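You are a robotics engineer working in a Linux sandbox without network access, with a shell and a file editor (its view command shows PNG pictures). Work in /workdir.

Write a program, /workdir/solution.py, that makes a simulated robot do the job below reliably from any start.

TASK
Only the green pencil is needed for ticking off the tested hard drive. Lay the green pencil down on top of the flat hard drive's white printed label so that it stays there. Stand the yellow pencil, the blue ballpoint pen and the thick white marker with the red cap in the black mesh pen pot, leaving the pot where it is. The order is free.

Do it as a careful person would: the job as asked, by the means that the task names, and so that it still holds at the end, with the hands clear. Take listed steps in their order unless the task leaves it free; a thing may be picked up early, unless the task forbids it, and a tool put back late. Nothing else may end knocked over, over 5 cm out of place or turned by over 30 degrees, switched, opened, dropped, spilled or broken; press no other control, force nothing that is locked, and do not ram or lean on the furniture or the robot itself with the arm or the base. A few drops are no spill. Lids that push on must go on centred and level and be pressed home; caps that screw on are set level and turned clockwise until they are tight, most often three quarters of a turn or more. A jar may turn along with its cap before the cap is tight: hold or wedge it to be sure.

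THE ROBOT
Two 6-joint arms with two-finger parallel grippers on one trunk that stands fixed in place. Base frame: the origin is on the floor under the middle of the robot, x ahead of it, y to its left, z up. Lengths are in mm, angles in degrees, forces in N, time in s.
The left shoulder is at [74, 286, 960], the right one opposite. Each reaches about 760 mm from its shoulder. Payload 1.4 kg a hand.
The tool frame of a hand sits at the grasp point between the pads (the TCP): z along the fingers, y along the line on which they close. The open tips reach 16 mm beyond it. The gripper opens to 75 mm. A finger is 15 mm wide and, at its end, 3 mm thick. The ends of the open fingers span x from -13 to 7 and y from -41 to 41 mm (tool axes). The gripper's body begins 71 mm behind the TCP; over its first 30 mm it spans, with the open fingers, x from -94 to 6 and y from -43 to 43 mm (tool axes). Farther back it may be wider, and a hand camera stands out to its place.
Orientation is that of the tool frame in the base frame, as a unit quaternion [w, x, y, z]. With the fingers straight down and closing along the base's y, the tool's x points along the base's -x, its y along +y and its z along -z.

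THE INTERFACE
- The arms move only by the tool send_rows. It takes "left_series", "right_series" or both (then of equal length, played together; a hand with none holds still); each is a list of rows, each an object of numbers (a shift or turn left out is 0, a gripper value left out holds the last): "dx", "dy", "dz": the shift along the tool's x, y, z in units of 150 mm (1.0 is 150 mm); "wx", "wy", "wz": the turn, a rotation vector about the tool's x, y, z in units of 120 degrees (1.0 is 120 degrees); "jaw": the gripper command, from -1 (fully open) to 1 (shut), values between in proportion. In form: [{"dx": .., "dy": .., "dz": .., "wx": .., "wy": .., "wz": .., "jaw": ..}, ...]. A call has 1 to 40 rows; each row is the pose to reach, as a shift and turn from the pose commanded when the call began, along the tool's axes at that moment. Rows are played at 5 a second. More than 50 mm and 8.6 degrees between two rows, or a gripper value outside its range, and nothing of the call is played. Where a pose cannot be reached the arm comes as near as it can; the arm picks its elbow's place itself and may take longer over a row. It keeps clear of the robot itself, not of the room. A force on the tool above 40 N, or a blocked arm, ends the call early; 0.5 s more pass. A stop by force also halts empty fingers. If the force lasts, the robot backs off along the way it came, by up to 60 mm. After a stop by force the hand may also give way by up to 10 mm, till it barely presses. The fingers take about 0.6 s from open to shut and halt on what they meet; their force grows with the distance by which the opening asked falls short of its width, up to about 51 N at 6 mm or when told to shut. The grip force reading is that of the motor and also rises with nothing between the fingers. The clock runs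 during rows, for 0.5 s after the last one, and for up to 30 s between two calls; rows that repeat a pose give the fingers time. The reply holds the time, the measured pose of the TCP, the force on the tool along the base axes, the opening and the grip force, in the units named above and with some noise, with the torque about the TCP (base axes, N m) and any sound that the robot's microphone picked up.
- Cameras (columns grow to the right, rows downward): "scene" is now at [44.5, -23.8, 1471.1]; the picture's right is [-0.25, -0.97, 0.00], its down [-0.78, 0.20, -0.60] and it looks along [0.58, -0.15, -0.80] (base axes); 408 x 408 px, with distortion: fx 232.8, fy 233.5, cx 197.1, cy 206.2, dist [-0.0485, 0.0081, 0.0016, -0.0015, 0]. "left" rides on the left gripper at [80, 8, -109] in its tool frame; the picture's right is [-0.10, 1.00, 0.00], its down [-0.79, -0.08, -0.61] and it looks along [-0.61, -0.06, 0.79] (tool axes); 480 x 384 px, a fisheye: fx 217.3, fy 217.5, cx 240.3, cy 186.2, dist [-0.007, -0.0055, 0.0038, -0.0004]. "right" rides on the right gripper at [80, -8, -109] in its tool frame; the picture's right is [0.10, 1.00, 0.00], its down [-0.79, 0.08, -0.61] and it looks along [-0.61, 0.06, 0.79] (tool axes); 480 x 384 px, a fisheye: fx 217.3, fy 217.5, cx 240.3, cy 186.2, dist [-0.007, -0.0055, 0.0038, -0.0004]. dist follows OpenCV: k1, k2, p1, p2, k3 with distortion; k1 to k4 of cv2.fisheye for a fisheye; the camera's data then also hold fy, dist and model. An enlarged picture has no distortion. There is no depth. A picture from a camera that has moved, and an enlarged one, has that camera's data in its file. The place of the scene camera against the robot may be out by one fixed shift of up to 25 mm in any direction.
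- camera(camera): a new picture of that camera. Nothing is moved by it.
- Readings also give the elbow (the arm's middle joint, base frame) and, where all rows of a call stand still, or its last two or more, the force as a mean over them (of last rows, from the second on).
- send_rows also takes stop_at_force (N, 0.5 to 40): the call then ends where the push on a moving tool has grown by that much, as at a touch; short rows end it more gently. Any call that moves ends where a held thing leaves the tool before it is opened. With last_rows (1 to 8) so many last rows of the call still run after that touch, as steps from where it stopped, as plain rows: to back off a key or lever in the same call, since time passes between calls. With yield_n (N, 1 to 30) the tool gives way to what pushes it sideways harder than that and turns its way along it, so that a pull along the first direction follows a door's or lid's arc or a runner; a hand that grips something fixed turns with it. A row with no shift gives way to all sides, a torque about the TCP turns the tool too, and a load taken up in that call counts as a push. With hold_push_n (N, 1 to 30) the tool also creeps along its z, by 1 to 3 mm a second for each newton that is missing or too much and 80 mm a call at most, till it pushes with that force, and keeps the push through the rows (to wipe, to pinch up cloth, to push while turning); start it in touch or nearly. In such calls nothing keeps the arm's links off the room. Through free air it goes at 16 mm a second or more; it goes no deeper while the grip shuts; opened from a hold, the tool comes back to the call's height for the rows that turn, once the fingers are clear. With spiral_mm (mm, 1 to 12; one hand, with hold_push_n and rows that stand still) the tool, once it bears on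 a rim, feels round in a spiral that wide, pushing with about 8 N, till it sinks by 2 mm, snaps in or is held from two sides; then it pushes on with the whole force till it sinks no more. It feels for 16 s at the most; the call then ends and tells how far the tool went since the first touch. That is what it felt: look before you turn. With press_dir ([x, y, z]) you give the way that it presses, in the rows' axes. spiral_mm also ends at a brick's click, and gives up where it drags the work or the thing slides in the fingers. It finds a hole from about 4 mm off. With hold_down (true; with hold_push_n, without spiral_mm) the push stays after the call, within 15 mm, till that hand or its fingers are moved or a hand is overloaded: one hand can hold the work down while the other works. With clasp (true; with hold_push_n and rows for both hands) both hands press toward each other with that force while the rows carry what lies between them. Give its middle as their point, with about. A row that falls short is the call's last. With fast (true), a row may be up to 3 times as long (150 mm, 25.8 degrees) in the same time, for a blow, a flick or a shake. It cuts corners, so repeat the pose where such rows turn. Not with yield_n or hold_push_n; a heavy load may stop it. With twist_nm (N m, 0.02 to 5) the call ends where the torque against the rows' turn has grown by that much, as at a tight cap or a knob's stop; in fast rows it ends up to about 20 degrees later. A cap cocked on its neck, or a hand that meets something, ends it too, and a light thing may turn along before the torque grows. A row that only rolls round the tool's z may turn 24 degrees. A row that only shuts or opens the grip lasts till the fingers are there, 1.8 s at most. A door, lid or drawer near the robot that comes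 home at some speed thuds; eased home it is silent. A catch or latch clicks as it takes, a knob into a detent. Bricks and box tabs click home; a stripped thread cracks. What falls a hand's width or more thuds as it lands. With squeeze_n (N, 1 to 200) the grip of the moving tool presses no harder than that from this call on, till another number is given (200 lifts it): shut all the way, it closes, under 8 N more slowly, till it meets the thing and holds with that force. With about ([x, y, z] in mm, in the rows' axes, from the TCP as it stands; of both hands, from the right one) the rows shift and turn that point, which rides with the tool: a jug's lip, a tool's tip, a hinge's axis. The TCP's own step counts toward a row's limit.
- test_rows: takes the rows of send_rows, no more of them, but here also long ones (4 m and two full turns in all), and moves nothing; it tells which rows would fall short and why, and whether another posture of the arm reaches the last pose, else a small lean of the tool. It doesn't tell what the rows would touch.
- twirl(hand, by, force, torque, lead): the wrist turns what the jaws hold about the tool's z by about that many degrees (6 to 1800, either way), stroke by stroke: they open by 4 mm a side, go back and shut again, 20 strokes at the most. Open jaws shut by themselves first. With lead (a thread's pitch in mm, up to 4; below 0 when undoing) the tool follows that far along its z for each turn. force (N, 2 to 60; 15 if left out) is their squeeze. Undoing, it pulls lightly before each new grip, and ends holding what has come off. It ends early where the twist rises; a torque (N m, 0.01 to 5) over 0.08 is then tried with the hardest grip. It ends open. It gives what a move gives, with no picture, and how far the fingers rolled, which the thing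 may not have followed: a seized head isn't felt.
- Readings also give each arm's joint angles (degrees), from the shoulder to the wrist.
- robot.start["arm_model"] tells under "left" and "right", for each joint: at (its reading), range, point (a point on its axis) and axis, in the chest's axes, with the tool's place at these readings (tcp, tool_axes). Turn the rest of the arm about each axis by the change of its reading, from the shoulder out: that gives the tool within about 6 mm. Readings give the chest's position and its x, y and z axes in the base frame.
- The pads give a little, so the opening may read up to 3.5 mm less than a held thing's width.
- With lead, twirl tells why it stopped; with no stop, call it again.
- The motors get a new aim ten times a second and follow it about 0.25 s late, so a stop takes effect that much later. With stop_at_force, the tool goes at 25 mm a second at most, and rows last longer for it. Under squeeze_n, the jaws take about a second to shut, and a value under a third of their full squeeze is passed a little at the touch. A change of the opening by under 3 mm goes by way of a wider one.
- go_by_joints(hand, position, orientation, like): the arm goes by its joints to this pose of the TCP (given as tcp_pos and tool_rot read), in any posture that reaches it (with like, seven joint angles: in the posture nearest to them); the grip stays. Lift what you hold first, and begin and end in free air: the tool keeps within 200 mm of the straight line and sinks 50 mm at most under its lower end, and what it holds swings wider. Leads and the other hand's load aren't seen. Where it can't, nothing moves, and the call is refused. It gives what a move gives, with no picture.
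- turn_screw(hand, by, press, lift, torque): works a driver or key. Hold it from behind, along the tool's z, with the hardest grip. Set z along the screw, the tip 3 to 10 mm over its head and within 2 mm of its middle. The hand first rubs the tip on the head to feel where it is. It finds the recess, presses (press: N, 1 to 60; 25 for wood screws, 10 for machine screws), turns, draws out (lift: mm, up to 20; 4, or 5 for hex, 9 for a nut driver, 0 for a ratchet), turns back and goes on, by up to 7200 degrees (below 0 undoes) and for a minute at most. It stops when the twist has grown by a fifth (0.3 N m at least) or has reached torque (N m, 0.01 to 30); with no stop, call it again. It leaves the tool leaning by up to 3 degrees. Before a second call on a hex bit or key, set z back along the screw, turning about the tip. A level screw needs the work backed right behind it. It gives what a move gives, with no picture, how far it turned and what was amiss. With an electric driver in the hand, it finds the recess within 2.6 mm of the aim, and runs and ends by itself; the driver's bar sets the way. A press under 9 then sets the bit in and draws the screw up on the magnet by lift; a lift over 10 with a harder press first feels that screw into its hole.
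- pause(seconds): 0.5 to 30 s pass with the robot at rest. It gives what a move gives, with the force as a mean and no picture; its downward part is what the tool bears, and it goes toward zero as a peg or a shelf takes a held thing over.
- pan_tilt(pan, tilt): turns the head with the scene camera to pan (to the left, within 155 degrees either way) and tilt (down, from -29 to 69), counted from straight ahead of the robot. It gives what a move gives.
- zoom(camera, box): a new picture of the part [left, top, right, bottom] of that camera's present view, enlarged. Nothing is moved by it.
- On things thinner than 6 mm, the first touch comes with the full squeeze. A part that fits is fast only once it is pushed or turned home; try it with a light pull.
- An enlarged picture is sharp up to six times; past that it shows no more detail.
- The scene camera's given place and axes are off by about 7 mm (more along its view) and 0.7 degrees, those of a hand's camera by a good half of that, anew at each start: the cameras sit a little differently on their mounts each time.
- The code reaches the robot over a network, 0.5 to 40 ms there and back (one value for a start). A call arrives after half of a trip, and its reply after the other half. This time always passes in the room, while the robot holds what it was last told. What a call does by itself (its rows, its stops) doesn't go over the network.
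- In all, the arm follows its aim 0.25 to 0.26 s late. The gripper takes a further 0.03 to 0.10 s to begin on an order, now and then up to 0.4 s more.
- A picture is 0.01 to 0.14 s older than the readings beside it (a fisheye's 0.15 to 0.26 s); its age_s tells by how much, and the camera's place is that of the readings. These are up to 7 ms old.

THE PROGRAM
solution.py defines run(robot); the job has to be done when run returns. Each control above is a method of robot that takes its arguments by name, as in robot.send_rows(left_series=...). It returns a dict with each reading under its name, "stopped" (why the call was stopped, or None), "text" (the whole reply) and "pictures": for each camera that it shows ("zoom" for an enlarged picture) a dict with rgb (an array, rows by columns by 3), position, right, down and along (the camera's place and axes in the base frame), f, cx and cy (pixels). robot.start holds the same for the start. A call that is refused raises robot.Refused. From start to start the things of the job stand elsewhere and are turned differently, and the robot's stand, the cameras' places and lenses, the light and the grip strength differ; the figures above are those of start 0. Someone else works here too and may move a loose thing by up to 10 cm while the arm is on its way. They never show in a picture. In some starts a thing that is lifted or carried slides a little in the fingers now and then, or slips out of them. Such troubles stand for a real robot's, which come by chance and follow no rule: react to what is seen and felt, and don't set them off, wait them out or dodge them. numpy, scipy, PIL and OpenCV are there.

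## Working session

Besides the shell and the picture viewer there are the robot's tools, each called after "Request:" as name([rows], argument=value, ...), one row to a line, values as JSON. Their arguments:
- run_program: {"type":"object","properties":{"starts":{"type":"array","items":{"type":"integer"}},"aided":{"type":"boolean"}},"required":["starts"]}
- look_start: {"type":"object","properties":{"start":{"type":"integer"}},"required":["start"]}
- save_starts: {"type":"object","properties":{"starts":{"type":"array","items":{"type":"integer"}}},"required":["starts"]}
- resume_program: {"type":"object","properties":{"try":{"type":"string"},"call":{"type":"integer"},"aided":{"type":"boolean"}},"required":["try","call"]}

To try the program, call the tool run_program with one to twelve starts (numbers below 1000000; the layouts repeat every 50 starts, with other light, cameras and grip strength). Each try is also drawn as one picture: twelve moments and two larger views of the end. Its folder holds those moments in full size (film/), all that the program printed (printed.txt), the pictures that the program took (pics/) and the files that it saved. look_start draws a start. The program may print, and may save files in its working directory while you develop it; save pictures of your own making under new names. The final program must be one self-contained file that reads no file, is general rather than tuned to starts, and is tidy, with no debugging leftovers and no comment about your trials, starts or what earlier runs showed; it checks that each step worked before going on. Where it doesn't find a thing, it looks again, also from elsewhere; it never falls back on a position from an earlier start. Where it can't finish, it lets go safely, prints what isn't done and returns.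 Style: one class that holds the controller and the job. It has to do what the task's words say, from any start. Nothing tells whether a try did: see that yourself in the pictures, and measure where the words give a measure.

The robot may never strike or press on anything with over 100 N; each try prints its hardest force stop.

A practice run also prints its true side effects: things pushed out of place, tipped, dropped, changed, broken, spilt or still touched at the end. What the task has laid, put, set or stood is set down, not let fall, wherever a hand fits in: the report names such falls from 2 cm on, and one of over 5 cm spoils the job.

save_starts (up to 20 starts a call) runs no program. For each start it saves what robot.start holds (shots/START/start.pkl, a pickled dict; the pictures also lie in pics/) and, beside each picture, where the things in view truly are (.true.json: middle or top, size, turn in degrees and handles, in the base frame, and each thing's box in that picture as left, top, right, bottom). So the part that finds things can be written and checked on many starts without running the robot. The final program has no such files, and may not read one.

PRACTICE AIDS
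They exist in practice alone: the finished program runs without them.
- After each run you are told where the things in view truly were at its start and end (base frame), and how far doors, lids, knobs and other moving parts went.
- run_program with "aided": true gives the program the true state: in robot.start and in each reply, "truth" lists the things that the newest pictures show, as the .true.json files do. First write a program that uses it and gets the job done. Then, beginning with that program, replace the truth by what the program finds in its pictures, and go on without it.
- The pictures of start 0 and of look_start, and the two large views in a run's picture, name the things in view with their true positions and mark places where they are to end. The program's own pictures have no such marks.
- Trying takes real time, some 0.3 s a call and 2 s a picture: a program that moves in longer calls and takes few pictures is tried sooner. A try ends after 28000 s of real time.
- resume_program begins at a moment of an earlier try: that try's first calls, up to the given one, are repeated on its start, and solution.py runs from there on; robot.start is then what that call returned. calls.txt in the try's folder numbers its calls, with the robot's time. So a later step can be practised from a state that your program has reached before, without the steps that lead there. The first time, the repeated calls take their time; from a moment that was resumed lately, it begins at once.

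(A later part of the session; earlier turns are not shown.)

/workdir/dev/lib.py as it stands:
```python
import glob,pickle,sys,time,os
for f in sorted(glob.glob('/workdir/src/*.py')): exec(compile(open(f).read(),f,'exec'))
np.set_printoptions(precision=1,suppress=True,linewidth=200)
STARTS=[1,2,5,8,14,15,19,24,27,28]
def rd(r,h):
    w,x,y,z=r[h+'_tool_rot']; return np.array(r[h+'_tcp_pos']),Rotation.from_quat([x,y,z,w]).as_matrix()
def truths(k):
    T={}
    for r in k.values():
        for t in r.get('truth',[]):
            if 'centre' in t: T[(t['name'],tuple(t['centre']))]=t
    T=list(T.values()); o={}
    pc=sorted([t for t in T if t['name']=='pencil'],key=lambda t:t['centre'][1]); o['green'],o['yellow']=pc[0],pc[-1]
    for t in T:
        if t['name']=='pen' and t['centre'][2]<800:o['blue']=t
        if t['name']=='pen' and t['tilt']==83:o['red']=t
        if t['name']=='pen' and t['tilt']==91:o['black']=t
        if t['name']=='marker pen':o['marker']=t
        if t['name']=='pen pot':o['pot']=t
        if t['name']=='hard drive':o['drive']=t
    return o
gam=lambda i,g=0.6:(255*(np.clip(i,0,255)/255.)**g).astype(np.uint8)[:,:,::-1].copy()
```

```bash
cd /workdir && sed -n 1,330p src/50_job.py
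```

```text
class PenTidier:
    """The controller and the job. Poses are (TCP, tool axes) in the map's frame, unless said to be as read."""

    def __init__(self, robot):
        self.robot, self.now = robot, robot.start
        self.aim = {hand: self.reading(hand) for hand in OTHER}
        self.error = {hand: (np.zeros(3), np.eye(3)) for hand in OTHER}
        self.mount = {hand: np.zeros(3) for hand in OTHER}
        self.held = dict.fromkeys(OTHER)
        self.placed = set()
        self.scene, self.scene_lift, self.map, self.bench, self.edge = None, 0.0, None, None, None
        self.pot, self.label, self.clutter = None, None, np.zeros((0, 3))
        self.lying, self.standing = {}, {}
        self.shifts = dict.fromkeys(PENS, 0)
        self.random = np.random.default_rng(0)

    # ------------------------------------------------------------ where the arms are

    def reading(self, hand):
        w, x, y, z = self.now[hand + "_tool_rot"]
        return np.array(self.now[hand + "_tcp_pos"], float), Rotation.from_quat([x, y, z, w]).as_matrix()

    def pose(self, hand):
        (tcp, axes), (shift, spin) = self.reading(hand), self.error[hand]
        return tcp + shift, spin @ axes

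    def as_read(self, hand, tcp, axes):
        shift, spin = self.error[hand]
        return tcp - shift, spin.T @ axes

    def opening(self, hand):
        return self.now[hand + "_gripper_width"]

    def reach_cost(self, hand, tcp, axes):
        return 4 * shortfall(inverse(hand, *self.as_read(hand, tcp, axes))[1], 12, 2.5)

    def body(self, hand, tcp, axes, balls):
        """Centres and radii of the balls of a hand and its arm."""
        q, _ = inverse(hand, *self.as_read(hand, tcp, axes))
        elbow, knuckle, wrist, yaw_axis = forward(hand, q)[2]
        arm = [wrist, wrist - 45 * yaw_axis] + [knuckle + k * (elbow - knuckle) for k in np.linspace(0, 1, 5)]
        centres = [tcp[..., None, :] + apply(axes[..., None, :, :], balls[:, :3]),
                   np.stack(arm, -2) + self.error[hand][0]]
        return np.concatenate(centres, -2), np.concatenate([balls[:, 3], ARM_BALLS])

    def obstacles(self, hand, but=(), other_poses=()):
        """What a hand has to keep clear of, but for the things named; the other arm counts where it is and will be."""
        other = OTHER[hand]
        groups = [(self.clutter, 6.0)]
        for pose in [self.pose(other), *other_poses]:
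            centres, radii = self.body(other, *pose, hand_balls(self.opening(other), self.held[other]))
            groups += [(centres[radii < 30], 35.0), (centres[radii >= 30], 60.0)]
        groups += [(pen_axis(kind, pen, 3), PENS[kind]["radius"] + BERTH.get(kind, 0))
                   for kind, pen in {**self.lying, **self.standing}.items() if kind not in but]
        if self.pot is not None:
            angle, height = combinations(np.arange(0, 360, 6), np.arange(0, POT_RIM - BENCH_Z - 1, 6))
            groups.append((self.pot + 39 * level(angle) + height[:, None] * UP, 3.0))
        if self.label is not None and "drive" not in but:
            groups.append((drive_points(self.label, DRIVE_TOP - 3), 3.0))
        radii = sorted({radius for points, radius in groups if len(points)})
        return [(cKDTree(np.concatenate([points for points, r in groups if r == radius])), radius) for radius in radii]

    def clearance(self, hand, tcp, axes, balls, obstacles, landing=False):
        """The least gap between the arm and the obstacles or the bench, which the tips and the pen may land on."""
        centres, radii = self.body(hand, tcp, axes, balls)
        gaps = np.minimum(distance_to(obstacles, centres), centres[..., 2] - BENCH_Z + 50 * (landing & (radii < 12)))
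        return (gaps - radii).min(-1)

    # ------------------------------------------------------------ moving

    def send(self, hand, poses, opening=None, **options):
        """Plays poses as the motors read them."""
        jaw = {} if opening is None else {"jaw": float(1 - 2 * opening / FULL_OPENING)}
        for first in range(0, len(poses), 40):
            tcp, axes = self.aim[hand]
            steps = [np.concatenate([axes.T @ (p - tcp) / 150, rotvec(axes.T @ a) / 120]).tolist()
                     for p, a in poses[first:first + 40]]
            rows = [dict(zip(("dx", "dy", "dz", "wx", "wy", "wz"), step), **jaw) for step in steps]
            self.now = self.robot.send_rows(**{hand + "_series": rows}, **options)
            if self.now["stopped"]:
                self.aim[hand] = self.reading(hand)
                raise RuntimeError(self.now["stopped"])
            self.aim[hand] = poses[first:first + 40][-1]

    def set_opening(self, hand, opening):
        self.send(hand, [self.aim[hand]] * 3, opening, squeeze_n=SQUEEZE)

    def slide(self, hand, goal, step=12.0):
        """Goes straight to a pose, keeping the lead that the command has over the lagging arm."""
        aim, here, goal = self.aim[hand], self.reading(hand), self.as_read(hand, *goal)
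        end = aim[0] + goal[0] - here[0], goal[1] @ here[1].T @ aim[1]
        count = int(max(np.linalg.norm(end[0] - aim[0]) / step, np.linalg.norm(rotvec(end[1] @ aim[1].T)) / 3)) + 1
        self.send(hand, [between(aim, end, min(k / count, 1)) for k in range(1, count + 2)])

    def shift(self, hand, by, step=12.0):
        tcp, axes = self.pose(hand)
        self.slide(hand, (tcp + by, axes), step)

    def route(self, hand, goal):
        """Joint angles along a clear way to a pose: straight in the joints, or by one or two places between."""
        start, end = inverse(hand, *self.aim[hand])[0], inverse(hand, *self.as_read(hand, *goal))[0]
        balls, obstacles = hand_balls(self.opening(hand), self.held[hand]), self.obstacles(hand)
        shift, spin = self.error[hand]
        for count, spread in ((1, 0), (60, 10), (200, 25)):
            corners = start + np.array([0, 0.3, 0.7, 1])[:, None] * (end - start) + np.zeros((count, 4, 6))
            detour = self.random.normal(0, spread, (count, 1, 6)) + self.random.normal(0, spread / 2, (count, 2, 6))
            corners[:, 1:3] = (corners[:, 1:3] + detour - [0, spread / 2, 0, 0, 0, 0]).clip(*(JOINT_RANGE + [2, -2]).T)
            share = np.linspace(0, 1, 11)[:, None]
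            q = (corners[:, :-1, None] * (1 - share) + corners[:, 1:, None] * share).reshape(count, -1, 6)
            tcp, axes, _ = forward(hand, q)
            gaps = self.clearance(hand, tcp + shift, spin @ axes, balls, obstacles)
            from_ends = np.linalg.norm(tcp[:, :, None] - tcp[:1, None, [0, -1]], axis=-1)
            wanted = (gaps[:1, None, [0, -1]] - 3 + from_ends / 4).min(-1).clip(max=35)
            lack = (wanted - gaps).clip(0).max(-1) + (260 - tcp[..., 0]).clip(0).max(-1) * (self.map is not None)
            cost = 10 * lack + np.linalg.norm(np.diff(corners, axis=1), axis=-1).sum(-1)
            if self.held[hand] is not None:
                cost += 2 * (self.edge[0] + 30 - tcp[..., 0]).clip(0).mean(-1)
            if lack[cost.argmin()] < (12 if spread == 25 else 3):
                return corners[cost.argmin()]
        raise RuntimeError(f"no clear way for the {hand} arm")

    def travel(self, hand, goal, opening=None):
        corners = self.route(hand, goal)
        way = np.concatenate([np.linspace(a, b, 120) for a, b in zip(corners, corners[1:])])
        tcp, axes, _ = forward(hand, ndimage.uniform_filter1d(np.pad(way, ((20, 20), (0, 0)), "edge"), 31, axis=0))
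        turns = np.linalg.norm(rotvec(axes[1:] @ axes[:-1].transpose(0, 2, 1)), axis=1)
        pace = 1.0 if self.held[hand] is None else 0.75
        rows = np.cumsum(np.maximum(np.linalg.norm(np.diff(tcp, axis=0), axis=1) / 38, turns / 6.8) / pace)
        share = np.linspace(0, 1, int(rows[-1] * 1.15) + 3)[1:]
        picks = np.searchsorted(rows, rows[-1] * (0.75 * share + 0.25 * share ** 2 * (3 - 2 * share)))
        picks = [*np.minimum(picks + 1, len(tcp) - 1), -1]
        self.send(hand, [(tcp[i], axes[i]) for i in picks], opening)

    def park(self, hand):
        """Raises a hand out of the scene camera's view of the bench, with its fingertips before the wall."""
        side = np.sign(ARM_BASE[hand][1])
        (shift, spin), tcp = self.error[hand], np.array([470, 450 * side, 1170])
        if np.linalg.norm(self.reading(hand)[0] - tcp) > 30:
            opening = FULL_OPENING if self.held[hand] is None else None
            self.travel(hand, (tcp + shift, spin @ tool_axes(np.array(15 * side), np.array(100))), opening)

    def lag(self, hand, up):
        """How far the hand is above its command."""
        return (self.reading(hand)[0] - self.aim[hand][0]) @ up

    def come_down(self, hand, goal, up, heights):
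        """Goes to the given heights over a pose in turn; returns the greatest lag on the way."""
        lags = []
        for height in heights:
            self.slide(hand, (goal[0] + height * up, goal[1]))
            lags.append(self.lag(hand, up))
            if lags[-1] > 16:
                raise RuntimeError(f"something is in the way of the {hand} hand")
        return max(lags)

    def touch_down(self, hand, goal, up, heights):
        """Comes down, at last in small steps, till the hand stays behind by more than friction accounts for."""
        friction = np.clip(self.come_down(hand, goal, up, heights), 5, 11)
        while (self.pose(hand)[0] - goal[0]) @ up > -20:
            before = self.pose(hand)[0]
            self.shift(hand, -2.5 * up)
            if (before - self.pose(hand)[0]) @ up < 1.2 and self.lag(hand, up) > friction + 2.5:
                return
        raise RuntimeError(f"the {hand} hand met nothing to set down on")

    # ------------------------------------------------------------ looking

    def scene_view(self, box):
        view = as_view(self.robot.zoom(camera="scene", box=[float(v) for v in box])["pictures"]["zoom"])
        return dict(view, position=view["position"] + self.scene_lift * UP)

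    def hand_view(self, hand, box=None):
        if box is None:
            view = as_view(self.robot.camera(camera=hand)["pictures"][hand])
        else:
            view = as_view(self.robot.zoom(camera=hand, box=[float(v) for v in box])["pictures"]["zoom"])
        return dict(view, position=view["position"] + view["axes"] @ self.mount[hand])

    def on_map(self, hand, view):
        shift, spin = self.error[hand]
        return moved(view, self.reading(hand)[0], np.concatenate([rotvec(spin), shift]))

    def measure_mount(self, hand):
        """Finds where the hand's camera truly sits from where it shows the fingertips."""
        view, (tcp, axes) = self.hand_view(hand, [155, 85, 325, 255]), self.reading(hand)
        tips = tcp + (TIP_CORNER + [0, self.opening(hand) / 2, 0]) * [[1, -1, 1], [1, 1, 1]] @ axes.T
        pixels = [finger_tip(view, guess) for guess in project(view, tips)]
        if all(pixel is not None for pixel in pixels):
            self.mount[hand] = least_squares(
                lambda x: (project(dict(view, position=view["position"] + view["axes"] @ x), tips) - pixels).ravel(),
                np.zeros(3), bounds=(-16, 16)).x

    def look(self, hand):
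        """A picture of the hand's camera, fitted to the map by the bench's grain, which tells where the hand is."""
        raw, tcp = self.hand_view(hand), self.reading(hand)[0]
        hidden = own_hand_mask(raw, *self.reading(hand), self.opening(hand))
        for doubt in (16, 90) if hand in self.placed else (90,):
            change = register(self.on_map(hand, raw), hidden, self.bench, self.pose(hand)[0], doubt)
            if change is not None:
                shift, spin = self.error[hand]
                self.error[hand] = shift + change[3:], turn(change[:3]) @ spin
                self.placed.add(hand)
                return dict(self.on_map(hand, raw), hidden=hidden)
        raise RuntimeError(f"the {hand} hand's picture does not fit the map")

    def survey(self):
        """Maps the bench with the arms out of view and finds the things on it."""
        for hand in sorted(OTHER, key=lambda hand: -self.pose(hand)[0][2]):
            self.park(hand)
        self.now = self.robot.pan_tilt(pan=0, tilt=52)
        scene = as_view(self.robot.camera(camera="scene")["pictures"]["scene"])
        self.scene = dict(scene, position=scene["position"] + self.scene_lift * UP)
        tiles = [self.scene_view(box) for box in tile_boxes(self.scene)]
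        if self.map is None:
            for hand in OTHER:
                self.measure_mount(hand)
            self.scene_lift = (scene["position"][2] - BENCH_Z) * (1 / map_scale(top_view(tiles)) - 1)
            for view in [self.scene, *tiles]:
                view["position"] = view["position"] + self.scene_lift * UP
        self.map = top_view(tiles)
        self.bench = grain(log_grey(self.map), self.map["rgb"].max(-1) > 0)
        self.edge = find_front_edge(self.map)
        self.note_pot([self.map])
        self.label = find_label(self.map)
        self.lying = {}
        for kind in (*FOR_THE_POT, "green"):
            self.note_lying_pen(self.map, kind)
        self.clutter = find_clutter(self.map, self.outlines(), self.edge)

    def outlines(self):
        """For each known thing, points that span it."""
        outlines = [np.concatenate([pen_axis(kind, pen, 40) + PENS[kind]["radius"] * level(angle)
                                    for angle in range(0, 360, 45)])
                    for kind, pen in {**self.lying, **self.standing}.items()]
        if self.pot is not None:
            outlines.append(self.pot_space(146))
        if self.label is not None:
            outlines.append(np.concatenate([drive_points(self.label, z) for z in (BENCH_Z, DRIVE_TOP)]))
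        return outlines

    def pot_space(self, height):
        angle, z = combinations(np.arange(0, 360, 20), (0, height))
        return self.pot + POT_OUTSIDE * level(angle) + z[:, None] * UP

    def note_pot(self, views):
        """Finds the pot; the pens in it go along if it has been moved."""
        pot, score = find_pot(views)
        if score < 0.33 or self.standing and np.linalg.norm(pot - self.pot) < 6:
            return
        for pen in self.standing.values():
            pen["centre"] = pen["centre"] + pot - self.pot
        self.pot = pot

    def note_lying_pen(self, view, kind):
        pen = None if kind in self.standing else find_lying_pen(view, kind)
        if pen is None:
            return
        if self.pot is not None and np.linalg.norm((pen_axis(kind, pen) - self.pot)[:, :2], axis=1).min() < POT_INSIDE:
            return
        if self.label is not None:
            eye = view["position"]
            raised = on_plane(eye, pen["centre"] - eye, DRIVE_TOP + PENS[kind]["radius"])
            if (np.abs(on_label(self.label, raised)) < DRIVE_SIZE / 2).all():
                pen = settle_lying_pen(view, kind, raised, bearing(pen["direction"]))
        self.lying[kind] = pen

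    def watch(self, hand, points, other_poses=()):
        """Brings a hand to where its camera shows the points from the side, past the other hand."""
        middle = points.mean(0) * [1, 1, 0]
        azimuth, distance, height, tilt = combinations(
            np.arange(-150, 151, 15), np.arange(120, 441, 40), (1000, 1040, 1080, 1120), np.arange(10, 61, 10))
        tcp, axes = middle - distance[:, None] * level(azimuth) + height[:, None] * UP, tool_axes(azimuth, tilt)
        rays = np.einsum("nji,nkj->nki", axes, points - tcp[:, None]) - CAMERA_AT
        rise = np.degrees(np.arctan2(-rays[..., 0], rays[..., 2]))
        cost = self.reach_cost(hand, tcp, axes) + np.linalg.norm(rays, axis=-1).mean(-1) / 70
        cost += 3 * shortfall(rise.min(-1), 14, -4) + 3 * shortfall(-rise.max(-1), -46, -60)
        cost += 3 * (level(azimuth) @ unit(middle - self.scene["position"] * [1, 1, 0])) ** 4
        for _, other_axes in other_poses:
            cost += 6 * (level(azimuth) @ level(bearing(other_axes[:, 2]))).clip(0) ** 8
        best = np.argsort(cost)[:250]
        gaps = self.clearance(hand, tcp[best], axes[best], hand_balls(FULL_OPENING),
                              self.obstacles(hand, other_poses=other_poses))
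        cost = cost[best] + 5 * shortfall(gaps, 60, 25)
        if not np.isfinite(cost.min()):
            raise RuntimeError(f"the {hand} hand has no place to look from")
        self.travel(hand, (tcp[best[cost.argmin()]], axes[best[cost.argmin()]]), FULL_OPENING)
        return self.look(hand)

    def close_views(self, watchers, points):
        """Enlarged views of the points from the scene camera and from the watching hands' views."""
        views = [self.scene_view(zoom_box(self.scene, points))]
        return views + [self.on_map(hand, self.hand_view(hand, zoom_box(view, points)))
                        for hand, view in watchers.items()]

    def note_pot_pens(self, views, kinds):
        """Finds which of these pens stand in the pot, and how."""
        for kind in kinds:
            self.standing.pop(kind, None)
            find = find_leaning_pen if kind == "black" else find_standing_pen
            pen = find(views, kind, self.pot, self.standing)
            if pen["score"] > (0.1 if kind == "black" else 0.25):
                self.standing[kind] = pen

    def inspect_pot(self, hands, kinds):
        space = self.pot_space(175)
        views = self.close_views({hand: self.watch(hand, space) for hand in hands}, space)
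        self.note_pot(views)
        self.note_pot_pens(views, kinds)

    # ------------------------------------------------------------ planning

    def landing_costs(self, grip, centres, directions, rolls):
        """For each pose of a lying pen and each roll about it: the tool's pose and the cost of reaching it."""
        directions, rolls = np.broadcast_arrays(directions[:, None], np.array(rolls, float)[:, None])
        tcp, axes = holding_poses(grip, centres[:, None], directions, turn((directions * rolls).reshape(-1, 3)).reshape(
            *rolls.shape, 3) @ -UP)
        cost = np.maximum(self.reach_cost(grip["hand"], tcp, axes), self.reach_cost(grip["hand"], tcp + 75 * UP, axes))
        return tcp, axes, cost + (rolls[..., 0] / (3.5 + PENS[grip["kind"]]["radius"])) ** 2

    def best_landing(self, grip, centres, directions, extra, rolls, obstacles):
        """The best of the ways to have the gripped pen lie at one of the poses: (cost, tool pose, which pose)."""
        tcp, axes, cost = self.landing_costs(grip, centres, directions, rolls)
        cost = cost + np.reshape(extra, (-1, 1))
        best = np.unravel_index(np.argsort(cost, axis=None)[:min(40, max(np.isfinite(cost).sum(), 1))], cost.shape)
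        tcp, axes, cost = tcp[best], axes[best], cost[best]
        balls = hand_balls(2 * PENS[grip["kind"]]["radius"] + 16)
        gaps = [self.clearance(grip["hand"], tcp + rise * UP, axes, balls, obstacles, True) for rise in (0, 35, 70)]
        cost = cost + 8 * shortfall(np.min(gaps, 0), 16, 0)
```

```bash
cd /workdir && sed -n 331,700p src/50_job.py; cat dev/hooks.py; cat dev/mk.sh; cat /tmp/ed.py
```

```text
        i = cost.argmin()
        return cost[i], (tcp[i], axes[i]), best[0][i]

    def best_pick(self, grip, obstacles):
        pen = self.lying[grip["kind"]]
        return self.best_landing(grip, pen["centre"][None], pen["direction"][None], grip["cost"],
                                 (0, -4, 4, -8, 8, -12, 12, -16, 16), obstacles)[:2]

    def slots_for(self, kind):
        """Ways for the pen to stand in the pot: centres, ways up and costs."""
        others = []
        for other, pen in self.standing.items():
            line = on_plane(pen["centre"], pen["direction"], POT_FLOOR + SLOT_LEVELS * (POT_RIM - POT_FLOOR))
            others.append(((line - self.pot)[:, :2], PENS[other]["radius"] + BERTH.get(other, 0)))
        to_come = [other for other in FOR_THE_POT if other != kind and other not in self.standing]
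        foot, top, cost = pot_slots([kind, *to_come], others, -unit(self.pot[:2]), 160)
        return *standing_pose(kind, self.pot, foot, top), cost - cost.min()

    def best_insertion(self, grip, slots, obstacles, stay=False):
        """The best way to stand the gripped pen in the pot: (cost, tool pose, the pen's way up, its rise to hover)."""
        hand, pen = grip["hand"], PENS[grip["kind"]]
        centres, ups, slot_cost = slots
        slot, azimuth = combinations(np.argsort(slot_cost)[:80], np.arange(-130, 131, 6))
        slot = slot.astype(int)
        up = ups[slot]
        tcp, axes = holding_poses(grip, centres[slot], -grip["end"] * up, level(azimuth))
        tops = [pen_axis(*item)[:, 2].max() for item in self.standing.items()]
        rise = (max([POT_RIM + 48, *tops]) + 12 - POT_FLOOR) / up[:, 2]
        cost = slot_cost[slot] + np.maximum(self.reach_cost(hand, tcp, axes),
                                            self.reach_cost(hand, tcp + (rise[:, None] + 20) * up, axes))
        ahead = unit((self.pot - self.scene["position"]) * [1, 1, 0])
        cost += 1.5 * (level(azimuth) @ ahead).clip(0) ** 12
        if stay:
            here = self.pose(hand)
            cost += np.linalg.norm(rotvec(axes @ here[1].T), axis=1) / 10
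            cost += np.linalg.norm(tcp + rise[:, None] * up - here[0], axis=1) / 15
        best = np.argsort(cost)[:min(1100, max(np.isfinite(cost).sum(), 1))]
        balls = hand_balls(2 * pen["radius"] + 6)
        gaps = [self.clearance(hand, tcp[best] + k * up[best], axes[best], balls, obstacles) for k in (-4, 20)]
        cost = cost[best] + 20 * shortfall(np.min(gaps, 0), 10, -3)
        i = best[cost.argmin()]
        return cost.min(), (tcp[i], axes[i]), up[i], rise[i]

    def label_spots(self, hand):
        """Ways for the pencil to lie across the label's middle: centres, directions and costs."""
        headings = self.label["heading"] + np.arange(0, 360, 7.5)
        centres = np.tile(self.label["centre"] + PENS["green"]["radius"] * UP, (len(headings), 1))
        ends = centres[:, None] + level(headings)[:, None] * np.array([-86, -74, -62, 62, 74, 86])[:, None]
        gap = distance_to(self.obstacles(hand, ("green", "drive")), ends + 6 * UP).min(-1)
        aslant = np.sin(np.radians(headings - self.label["heading"])) ** 2
        return centres, level(headings), 6 * shortfall(gap, 16, 4) + aslant

    def free_spots(self, hand, kind):
        """Ways for a pen to lie on bare bench: centres, directions and costs."""
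        x, y, heading = combinations(np.arange(30, 200, 30), np.arange(-420, 421, 35), np.arange(0, 360, 20))
        centres = np.stack([x + self.edge[0] + self.edge[1] * y, y, np.full(len(x), BENCH_Z + PENS[kind]["radius"])], 1)
        line = centres[:, None] + level(heading)[:, None] * np.linspace(-0.5, 0.5, 9)[:, None] * PENS[kind]["length"]
        inside = (line[..., 0] - self.edge[0] - self.edge[1] * line[..., 1]).min(-1)
        cost = 4 * shortfall(distance_to(self.obstacles(hand, [kind]), line).min(-1), 70, 22)
        cost += 3 * shortfall(inside, 50, 8)
        free = np.isfinite(cost)
        return centres[free], level(heading[free]), cost[free]

    def plan(self, kind):
        """The grip for the pen and, if no good one does the job from where it lies, spots to lay it on first."""
        pen = PENS[kind]
        middle = [(pen["length"] / 2, 1), (pen["length"] / 2, -1)]
        obstacles = {hand: self.obstacles(hand, [kind]) for hand in OTHER}
        if kind == "green":
            spots = {hand: self.label_spots(hand) for hand in OTHER}
            choices = list(grips(kind, middle))
        else:
            spots = self.slots_for(kind)
            choices = list(grips(kind, zip(pen["grips"], (1, -1))))

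        @cache
        def onward(i):
            grip, hand = choices[i], choices[i]["hand"]
            if kind == "green":
                return self.best_landing(grip, *spots[hand], LAYING_ROLLS, self.obstacles(hand, (kind, "drive")))[0]
            return self.best_insertion(grip, spots, obstacles[hand])[0] + 2 * ((kind, grip["end"]) == ("blue", -1))

        picks = [self.best_pick(grip, obstacles[grip["hand"]])[0] for grip in choices]
        cost, i = min((pick + (onward(i) if np.isfinite(pick) else 0), i) for i, pick in enumerate(picks))
        options = [(cost, choices[i], None)]
        effort = 5 + 4 * self.shifts[kind]
        if cost > effort + 1:
            centres, directions, extra = self.free_spots("left", kind)
            extra = extra + np.min([self.landing_costs(grip, centres, directions, [0])[2][:, 0] + grip["cost"]
                                    + onward(i) for i, grip in enumerate(choices)], 0)
            for grip in grips(kind, product(pen["length"] * np.array([0.2, 0.5, 0.8]), (1, -1))):
                cost = self.best_pick(grip, obstacles[grip["hand"]])[0]
                if np.isfinite(cost):
                    cost += self.best_landing(grip, centres, directions, extra, (0, -6, 6), obstacles[grip["hand"]])[0]
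                    options.append((cost + effort, grip, (centres, directions, extra)))
        cost, grip, spots = min(options, key=lambda option: option[0])
        if not np.isfinite(cost):
            raise RuntimeError(f"no way to reach the {pen['name']}")
        return grip, spots

    # ------------------------------------------------------------ handling

    def holds(self, hand):
        grip = self.held[hand]
        return grip is not None and -4.5 < self.opening(hand) - 2 * PENS[grip["kind"]]["radius"] < 5

    def check_hold(self, hand):
        if not self.holds(hand):
            raise RuntimeError(f"the {hand} hand does not hold the pen")

    def pick(self, grip):
        hand, kind = grip["hand"], grip["kind"]
        obstacles = self.obstacles(hand, [kind])
        tcp, axes = self.best_pick(grip, obstacles)[1]
        self.travel(hand, (tcp + 75 * UP, axes), FULL_OPENING)
        self.come_down(hand, (tcp, axes), UP, [50])
        view, pen = self.look(hand), self.lying[kind]
        seen = settle_lying_pen(view, kind, pen["centre"], bearing(pen["direction"]))
        if seen["score"] < 0.4 or np.linalg.norm(seen["centre"] - pen["centre"]) > 9:
            raise RuntimeError(f"the {PENS[kind]['name']} is not where it was")
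        cost, goal = self.best_pick(grip, obstacles)
        if not np.isfinite(cost):
            raise RuntimeError(f"the {PENS[kind]['name']} is out of this grip's reach")
        self.set_opening(hand, 2 * PENS[kind]["radius"] + 16)
        self.touch_down(hand, goal, UP, [36, 22, 9])
        self.set_opening(hand, 0)
        slip = (goal[0] - self.pose(hand)[0]) @ pen["direction"]
        self.held[hand] = dict(grip, centre=grip["centre"] + slip * grip["direction"])
        del self.lying[kind]
        self.check_hold(hand)
        self.shift(hand, 85 * UP)
        self.check_hold(hand)

    def let_go(self, hand, up, rise):
        self.set_opening(hand, 2 * PENS[self.held[hand]["kind"]]["radius"] + 6)
        self.held[hand] = None
        self.shift(hand, rise * up)

    def lay(self, hand, spots, check=None):
        """Lays the held pen on the best of the spots; check may renew them from a look close over them."""
        grip = self.held[hand]
        for _ in range(4):
            cost, goal, _ = self.best_landing(grip, *spots, LAYING_ROLLS, self.obstacles(hand, ["drive"] if check else ()))
            if not np.isfinite(cost):
                break
            self.travel(hand, (goal[0] + 75 * UP, goal[1]))
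            self.come_down(hand, goal, UP, [50])
            view = self.look(hand)
            if check is not None and not check(view):
                spots = self.label_spots(hand)
                continue
            self.touch_down(hand, goal, UP, [36, 22, 9])
            self.check_hold(hand)
            return self.let_go(hand, UP, 85)
        raise RuntimeError(f"no place to lay the {PENS[grip['kind']]['name']}")

    def label_stays(self, view):
        """Whether the view shows the label where it was; if not, finds it anew."""
        seen = settle_label(view, self.label["centre"], self.label["heading"])
        if seen["score"] > 0.15 and np.linalg.norm(seen["centre"] - self.label["centre"]) < 5:
            return True
        self.survey()
        if self.label is None:
            raise RuntimeError("the label is not in sight")
        return False

    def insert(self, hand):
        """Stands the held pen in the pot while the other hand watches."""
        kind, watcher = self.held[hand]["kind"], OTHER[hand]
        watchers = {}
        for attempt in range(6):
            cost, goal, up, rise = self.best_insertion(self.held[hand], self.slots_for(kind), self.obstacles(hand),
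                                                       stay=attempt > 0)
            if not np.isfinite(cost):
                break
            hover, (tcp, axes) = (goal[0] + rise * up, goal[1]), self.pose(hand)
            if watchers and np.linalg.norm(hover[0] - tcp) < 14 and np.linalg.norm(rotvec(hover[1] @ axes.T)) < 9:
                self.touch_down(hand, goal, up, [rise - 10, *range(125, 10, -22)])
                self.check_hold(hand)
                self.let_go(hand, up, rise / 2)
                self.park(hand)
                views = self.close_views(watchers, self.pot_space(175))
                self.note_pot(views)
                return self.note_pot_pens(views, [kind, *(other for other in self.standing if other != "black")])
            self.travel(hand, (hover[0] + 20 * up, hover[1]))
            self.come_down(hand, goal, up, [rise])
            space = np.concatenate([self.pot_space(100), self.pose(hand)[0] + 25 * np.array([UP, -UP])])
            watchers = watchers or {watcher: self.watch(watcher, space, [goal])}
            views = self.close_views(watchers, space)
            self.note_pot(views)
            self.note_held_pen(hand, views)
        raise RuntimeError(f"no way to stand the {PENS[kind]['name']} in the pot")

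    def note_held_pen(self, hand, views):
        """Corrects the hand's place and the pen's place in it by what the views show."""
        grip, (tcp, axes) = self.held[hand], self.pose(hand)
        self.check_hold(hand)
        point = tcp + axes @ grip["point"]
        guess = dict(centre=tcp + axes @ grip["centre"], direction=axes @ grip["direction"])
        pen = find_held_pen(views, grip["kind"], guess, point, axes)
        if pen["score"] < 0.25:
            raise RuntimeError(f"the {PENS[grip['kind']]['name']} does not show in the hand")
        aside = pen["centre"] - point - (pen["centre"] - point) @ pen["direction"] * pen["direction"]
        self.error[hand] = self.error[hand][0] + aside, self.error[hand][1]
        self.held[hand] = dict(grip, centre=axes.T @ (pen["centre"] - tcp - aside), direction=axes.T @ pen["direction"])

    # ------------------------------------------------------------ the job

    def undone(self):
        kinds = [kind for kind in FOR_THE_POT if kind not in self.standing]
        pencil = self.lying.get("green")
        if not (pencil and self.label) or (np.abs(on_label(self.label, pencil["centre"])) > LABEL_SIZE / 2 - 12).any():
            kinds.append("green")
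        return kinds

    def handle(self, kind):
        if kind not in self.lying or (self.label if kind == "green" else self.pot) is None:
            raise RuntimeError(f"the {PENS[kind]['name']} or its place is not in sight")
        grip, spots = self.plan(kind)
        hand = grip["hand"]
        self.pick(grip)
        if spots is not None:
            self.shifts[kind] += 1
            self.lay(hand, spots)
        elif kind == "green":
            self.lay(hand, self.label_spots(hand), self.label_stays)
        else:
            self.insert(hand)

    def recover(self):
        """Takes the hands up out of the way and puts down what they still hold."""
        for hand in OTHER:
            if self.held[hand] is not None and not self.holds(hand):
                self.held[hand] = None
                self.set_opening(hand, 24)
            tcp = self.pose(hand)[0]
            over_pot = self.pot is not None and np.linalg.norm((tcp - self.pot)[:2]) < 2 * POT_OUTSIDE
            self.shift(hand, max((1070 if over_pot else 860) - tcp[2], 0) * UP)
        for hand in OTHER:
            if self.held[hand] is not None:
                self.park(OTHER[hand])
                self.lay(hand, self.free_spots(hand, self.held[hand]["kind"]))

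    def work(self):
        self.survey()
        self.inspect_pot(OTHER, ("red", "black"))
        for hand in OTHER:
            self.park(hand)
        failures = dict.fromkeys(PENS, 0)
        for _ in range(16):
            kinds = [kind for kind in self.undone() if failures[kind] < 4]
            if not kinds:
                break
            try:
                self.handle(kinds[0])
            except RuntimeError as trouble:
                print("Trying again:", trouble)
                failures[kinds[0]] += 1
                self.recover()
            self.survey()
        print("Not done: " + ", ".join(PENS[kind]["name"] for kind in self.undone()) if self.undone() else "Done.")


def run(robot):
    PenTidier(robot).work()


# ---- development hooks (not part of the final program)
import pickle, time, traceback
np.set_printoptions(precision=1, suppress=True, linewidth=200)
LOG = []; REC = []; CNT = [0]
def log(*a): LOG.append(f'[{len(REC)}] ' + ' '.join(str(x) for x in a))
class Recorder:
    def __init__(s, robot): s._r = robot; s.start = robot.start; s.Refused = robot.Refused; s.truth = robot.start.get('truth', [])
    def __getattr__(s, n):
        def f(**kw):
            r = getattr(s._r, n)(**kw); REC.append((n, kw, r)); s.truth = r.get('truth', s.truth)
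            if r.get('stopped'): log('STOP', r['stopped'][:200])
            for l in r.get('text', '').split('\n'):
                if 'sound' in l or 'heard' in l: log('SOUND', l[:150])
            return r
        return f
def near_truth(j, name, p):
    T = [t for t in j.robot.truth if t['name'] == name and 'centre' in t]
    return min(T, key=lambda t: np.linalg.norm(np.array(t['centre']) - p)) if T else None
NAME = dict(marker='marker pen', blue='pen', red='pen', black='pen', yellow='pencil', green='pencil')
def rel_err(j, kind, pen):
    pot = near_truth(j, 'pen pot', j.pot)
    if pot is None: return ''
    off = np.array(pot['centre']) - j.pot - 49 * UP; t = near_truth(j, NAME[kind], pen['centre'] + off)
    return '' if t is None else f"err {pen['centre'] + off - t['centre']} tt{t['tilt']}"
def draw(j, views, pens, tag):
    ims = []
    for v in views:
        im = (255 * (v['rgb'].clip(0, 255) / 255.) ** .7).astype(np.uint8)[:, :, ::-1].copy()
        for k, p in pens.items():
            for q in project(v, pen_axis(k, p, 12)): cv2.circle(im, tuple(np.clip(q, -999, 999).astype(int).tolist()), 1, (255, 0, 255), -1)
        if j.pot is not None:
            for r, z in POT_RINGS:
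                for q in project(v, j.pot * [1, 1, 0] + z * UP + r * level(np.arange(0, 360, 20.))): cv2.circle(im, tuple(np.clip(q, -999, 999).astype(int).tolist()), 1, (0, 255, 255), -1)
        ims.append(cv2.resize(im, (int(im.shape[1] * 408 / im.shape[0]), 408)))
    CNT[0] += 1; cv2.imwrite(f'dbg_{len(REC):03d}_{tag}.jpg', np.hstack(ims))
def hook(name, after):
    f = getattr(PenTidier, name)
    def g(s, *a, **k):
        t0 = time.process_time(); r = f(s, *a, **k); after(s, r, time.process_time() - t0, *a, **k); return r
    setattr(PenTidier, name, g)
def fhook(name, after):
    f = globals()[name]
    def g(*a, **k):
        r = f(*a, **k); after(r, *a, **k); return r
    globals()[name] = g
PREV = {}
def h_look(s, r, dt, hand):
    e = np.r_[s.error[hand][0], rotvec(s.error[hand][1])]; log('look', hand, e, 'd', e - PREV.get(hand, e)); PREV[hand] = e
    draw(s, [r], s.lying, 'look')
hook('look', h_look)
hook('survey', lambda s, r, dt: log('survey', f'lift {s.scene_lift:.0f} pot', s.pot, 'label', s.label and round(s.label['score'], 2), {k: round(float(p['score']), 2) for k, p in s.lying.items()}, f'{dt:.0f}s'))
hook('measure_mount', lambda s, r, dt, hand: log('mount', hand, s.mount[hand]))
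hook('plan', lambda s, r, dt, kind: log('PLAN', kind, r[0]['hand'], r[0]['end'], 'pitch', np.degrees(np.arcsin(r[0]['direction'][2] * r[0]['end'])).round(), 'restage' if r[1] else '', f'{dt:.0f}s'))
hook('touch_down', lambda s, r, dt, hand, goal, up, hs: log('touch', s.pose(hand)[0] - goal[0], rotvec(s.pose(hand)[1] @ goal[1].T), 'F', s.now[hand + '_force'], f'lag {s.lag(hand, up):.1f}'))
hook('set_opening', lambda s, r, dt, hand, o: o == 0 and log('grip', s.opening(hand), s.now[hand + '_grip_force']))
def h_pens(s, r, dt, views, kinds):
    log('standing', '; '.join(f"{k} {p['score']:.2f} {np.degrees(np.arccos(abs(p['direction'][2]))):.0f}deg {rel_err(s, k, p)}" for k, p in s.standing.items()), 'MISSING' if set(kinds) - set(s.standing) else '', set(kinds) - set(s.standing) or '')
    draw(s, views, s.standing, 'pot')
hook('note_pot_pens', h_pens)
J = []
def h_held(r, views, kind, *a):
    log('held', kind, f"{r['score']:.2f}", r['change'], rel_err(J[0], kind, r)); draw(J[0], views, {kind: r}, 'held')
fhook('find_held_pen', h_held)
fhook('find_pot', lambda r, views: log('  pot', r[0][:2], f'{r[1]:.2f}'))
_settle = settle_lying_pen
def h_settle(r, view, kind, centre, heading):
    if 'hidden' in view: log('  seen', kind, f"{r['score']:.2f}", r['centre'] - centre, f"{bearing(r['direction']) - heading:.1f}")
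fhook('settle_lying_pen', h_settle)
fhook('settle_label', lambda r, view, centre, heading: 'hidden' in view and log('  seen label', f"{r['score']:.2f}", r['centre'] - centre))
def h_ins(s, r, dt, grip, slots, obstacles, stay=False):
    if s.held[grip['hand']] is not None:
        gap = s.clearance(grip['hand'], *r[1], hand_balls(2 * PENS[grip['kind']]['radius'] + 6), obstacles)
        log('  insertion', f'cost {r[0]:.1f} gap {gap:.0f} az {bearing(r[1][1][:, 2]):.0f} tilt {np.degrees(np.arccos(-r[1][1][2, 2])):.0f} rise {r[3]:.0f}')
hook('best_insertion', h_ins)
_print = print
def print(*a):
    log('PRINT', *a); _print(f'[{len(REC)}]', *[str(x)[:110] for x in a])
def run(robot):
    j = PenTidier(Recorder(robot)); J.append(j)
    try: j.work()
    except Exception:
        log(traceback.format_exc()); _print(traceback.format_exc()[-600:])
    open('log.txt', 'w').write('\n'.join(LOG) + '\n')
    pickle.dump((robot.start, REC), open('rec.pkl', 'wb'))
#!/bin/sh
cd /workdir
if [ "$1" = final ]; then cat src/*.py > solution.py; else cat src/*.py dev/hooks.py > solution.py; fi
python3 -m py_compile solution.py && wc -l solution.py
def sub(f,a,b):
    s=open(f).read(); assert s.count(a)==1,(f,a,s.count(a)); open(f,'w').write(s.replace(a,b))
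def repl(f,start,end,new):
    s=open(f).read(); assert s.count(start)==1,(start,s.count(start)); a=s.index(start); b=s.index(end,a+1) if end else len(s); open(f,'w').write(s[:a]+new+s[b:])
H,GE,P,T,G,J=('/workdir/src/'+n for n in('00_head.py','10_geometry.py','20_pictures.py','30_things.py','40_grips.py','50_job.py'))
```

```bash
cd /workdir; ls dev runs; cat dev/replay.py dev/trace.py dev/touches.py dev/cat.py; ls runs/* | tail -30
```

```text
dev:
base.py
camerr.py
cat.py
exp1.py
exp2.py
exp3.py
geo.py
grip.py
hooks.py
kin.py
layouts.py
lib.py
maps.pkl
maps.py
mk.sh
mk_potset.py
mont.py
ortho_t.py
potset.pkl
reg_t.py
replay.py
show_pot.py
show_pot2.py
show_tv.py
survey.pkl
t_black.py
t_black2.py
t_black3.py
t_clutter.py
t_dbg.py
t_ik.py
t_label.py
t_pens.py
t_plan.py
t_plot.py
t_rings.py
t_strips.py
t_tips.py
t_tips2.py
touches.py
trace.py

runs:
002_start1
004_start0
005_start11
005_start4
006_start11
006_start4
007_start1
007_start14
007_start15
007_start19
007_start2
007_start24
007_start27
007_start28
007_start5
007_start8
008_start0
009_start8
010_start1
010_start21
010_start3
010_start8
import pickle,sys,os
class Stop(BaseException): pass
def replay(run,n):
    """state of the run's own program just before call n+1"""
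    g={}; src=open(f'/workdir/runs/{run}/solution.py').read().split('# ---- development hooks')[0]; exec(compile(src,'sol','exec'),g)
    start,REC=pickle.load(open(f'/workdir/runs/{run}/rec.pkl','rb'))
    class R:
        Refused=KeyError; i=0
        def __getattr__(s,name):
            def f(**kw):
                if s.i>=n: raise Stop()
                assert REC[s.i][0]==name,(s.i,name,REC[s.i][0]); s.i+=1; return REC[s.i-1][2]
            return f
    r=R(); r.start=start; j=g['PenTidier'](r)
    try: j.work()
    except Stop: pass
    return j,g,REC
exec(open('dev/lib.py').read())
start,REC=pickle.load(open(f'runs/{sys.argv[1]}/rec.pkl','rb')); a,b=int(sys.argv[2]),int(sys.argv[3])
aim={h:rd(start,h) for h in OTHER}
for i,(n,kw,r) in enumerate(REC,1):
    if n=='send_rows':
        h='left' if 'left_series' in kw else 'right'; row=kw[h+'_series'][-1]; p,R=aim[h]
        d=R@np.array([row[k] for k in('dx','dy','dz')])*150; aim[h]=(p+d,R@turn(np.array([row[k] for k in('wx','wy','wz')])*120))
        if r['stopped']: aim[h]=rd(r,h)
        if a<=i<=b: print(i,h[0],len(kw[h+'_series']),'cmd',d,'at',rd(r,h)[0],'lag',rd(r,h)[0]-aim[h][0],'dq',inverse(h,*rd(r,h))[0]-inverse(h,*aim[h])[0],'F',r[h+'_force'],'w',r[h+'_gripper_width'],r['stopped'] or '')
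    elif a<=i<=b and len(sys.argv)>4:
        print(i,n,[(t['name'],t['centre'],t['tilt']) for t in r.get('truth',[]) if 'centre' in t and t['centre'][2]>800 and 'pen' in t['name']])
exec(open('dev/lib.py').read())
for run in sys.argv[1:]:
    start,REC=pickle.load(open(f'runs/{run}/rec.pkl','rb')); aim={h:rd(start,h) for h in OTHER}; last={h:rd(start,h)[0] for h in OTHER}; seq=[]; prev=[]
    for i,(n,kw,r) in enumerate(REC,1):
        if n!='send_rows': continue
        h='left' if 'left_series' in kw else 'right'; row=kw[h+'_series'][-1]; p,R=aim[h]
        d=R@np.array([row[k] for k in('dx','dy','dz')])*150; aim[h]=(p+d,R@turn(np.array([row[k] for k in('wx','wy','wz')])*120))
        if r['stopped']: aim[h]=rd(r,h)
        at=rd(r,h)[0]; lag=(at-aim[h][0])[2]
        if 1.5<np.linalg.norm(d)<3.1 and d[2]<-1.4: seq.append(f"{last[h][2]-at[2]:.1f}/{lag:.1f}/{r[h+'_force'][2]:.0f}")
        else:
            if seq: print(i,h[0],' '.join(prev[-3:]),'|',' '.join(seq[-7:])); seq=[]
            prev.append(f'{lag:.0f}')
        last[h]=at
import cv2,sys,numpy as np
ims=[cv2.imread(f) for f in sys.argv[2:]]; n=int(sys.argv[1]); w=max(i.shape[1] for i in ims); h=max(i.shape[0] for i in ims)
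ims=[np.pad(i,((0,h-i.shape[0]),(0,w-i.shape[1]),(0,0))) for i in ims]; ims+=[0*ims[0]]*(-len(ims)%n)
cv2.imwrite('/tmp/p.png',np.vstack([np.hstack(ims[i:i+n]) for i in range(0,len(ims),n)]))
runs/010_start8:
calls.txt
dbg_018_look.jpg
dbg_020_look.jpg
dbg_023_pot.jpg
dbg_028_look.jpg
dbg_044_look.jpg
dbg_046_held.jpg
dbg_067_pot.jpg
dbg_083_look.jpg
dbg_098_look.jpg
dbg_100_held.jpg
dbg_123_pot.jpg
dbg_139_look.jpg
dbg_156_look.jpg
dbg_158_held.jpg
dbg_162_held.jpg
dbg_166_held.jpg
dbg_170_held.jpg
dbg_174_held.jpg
dbg_200_pot.jpg
dbg_216_look.jpg
dbg_233_look.jpg
film
film.png
log.txt
pics
printed.txt
rec.pkl
solution.py
```

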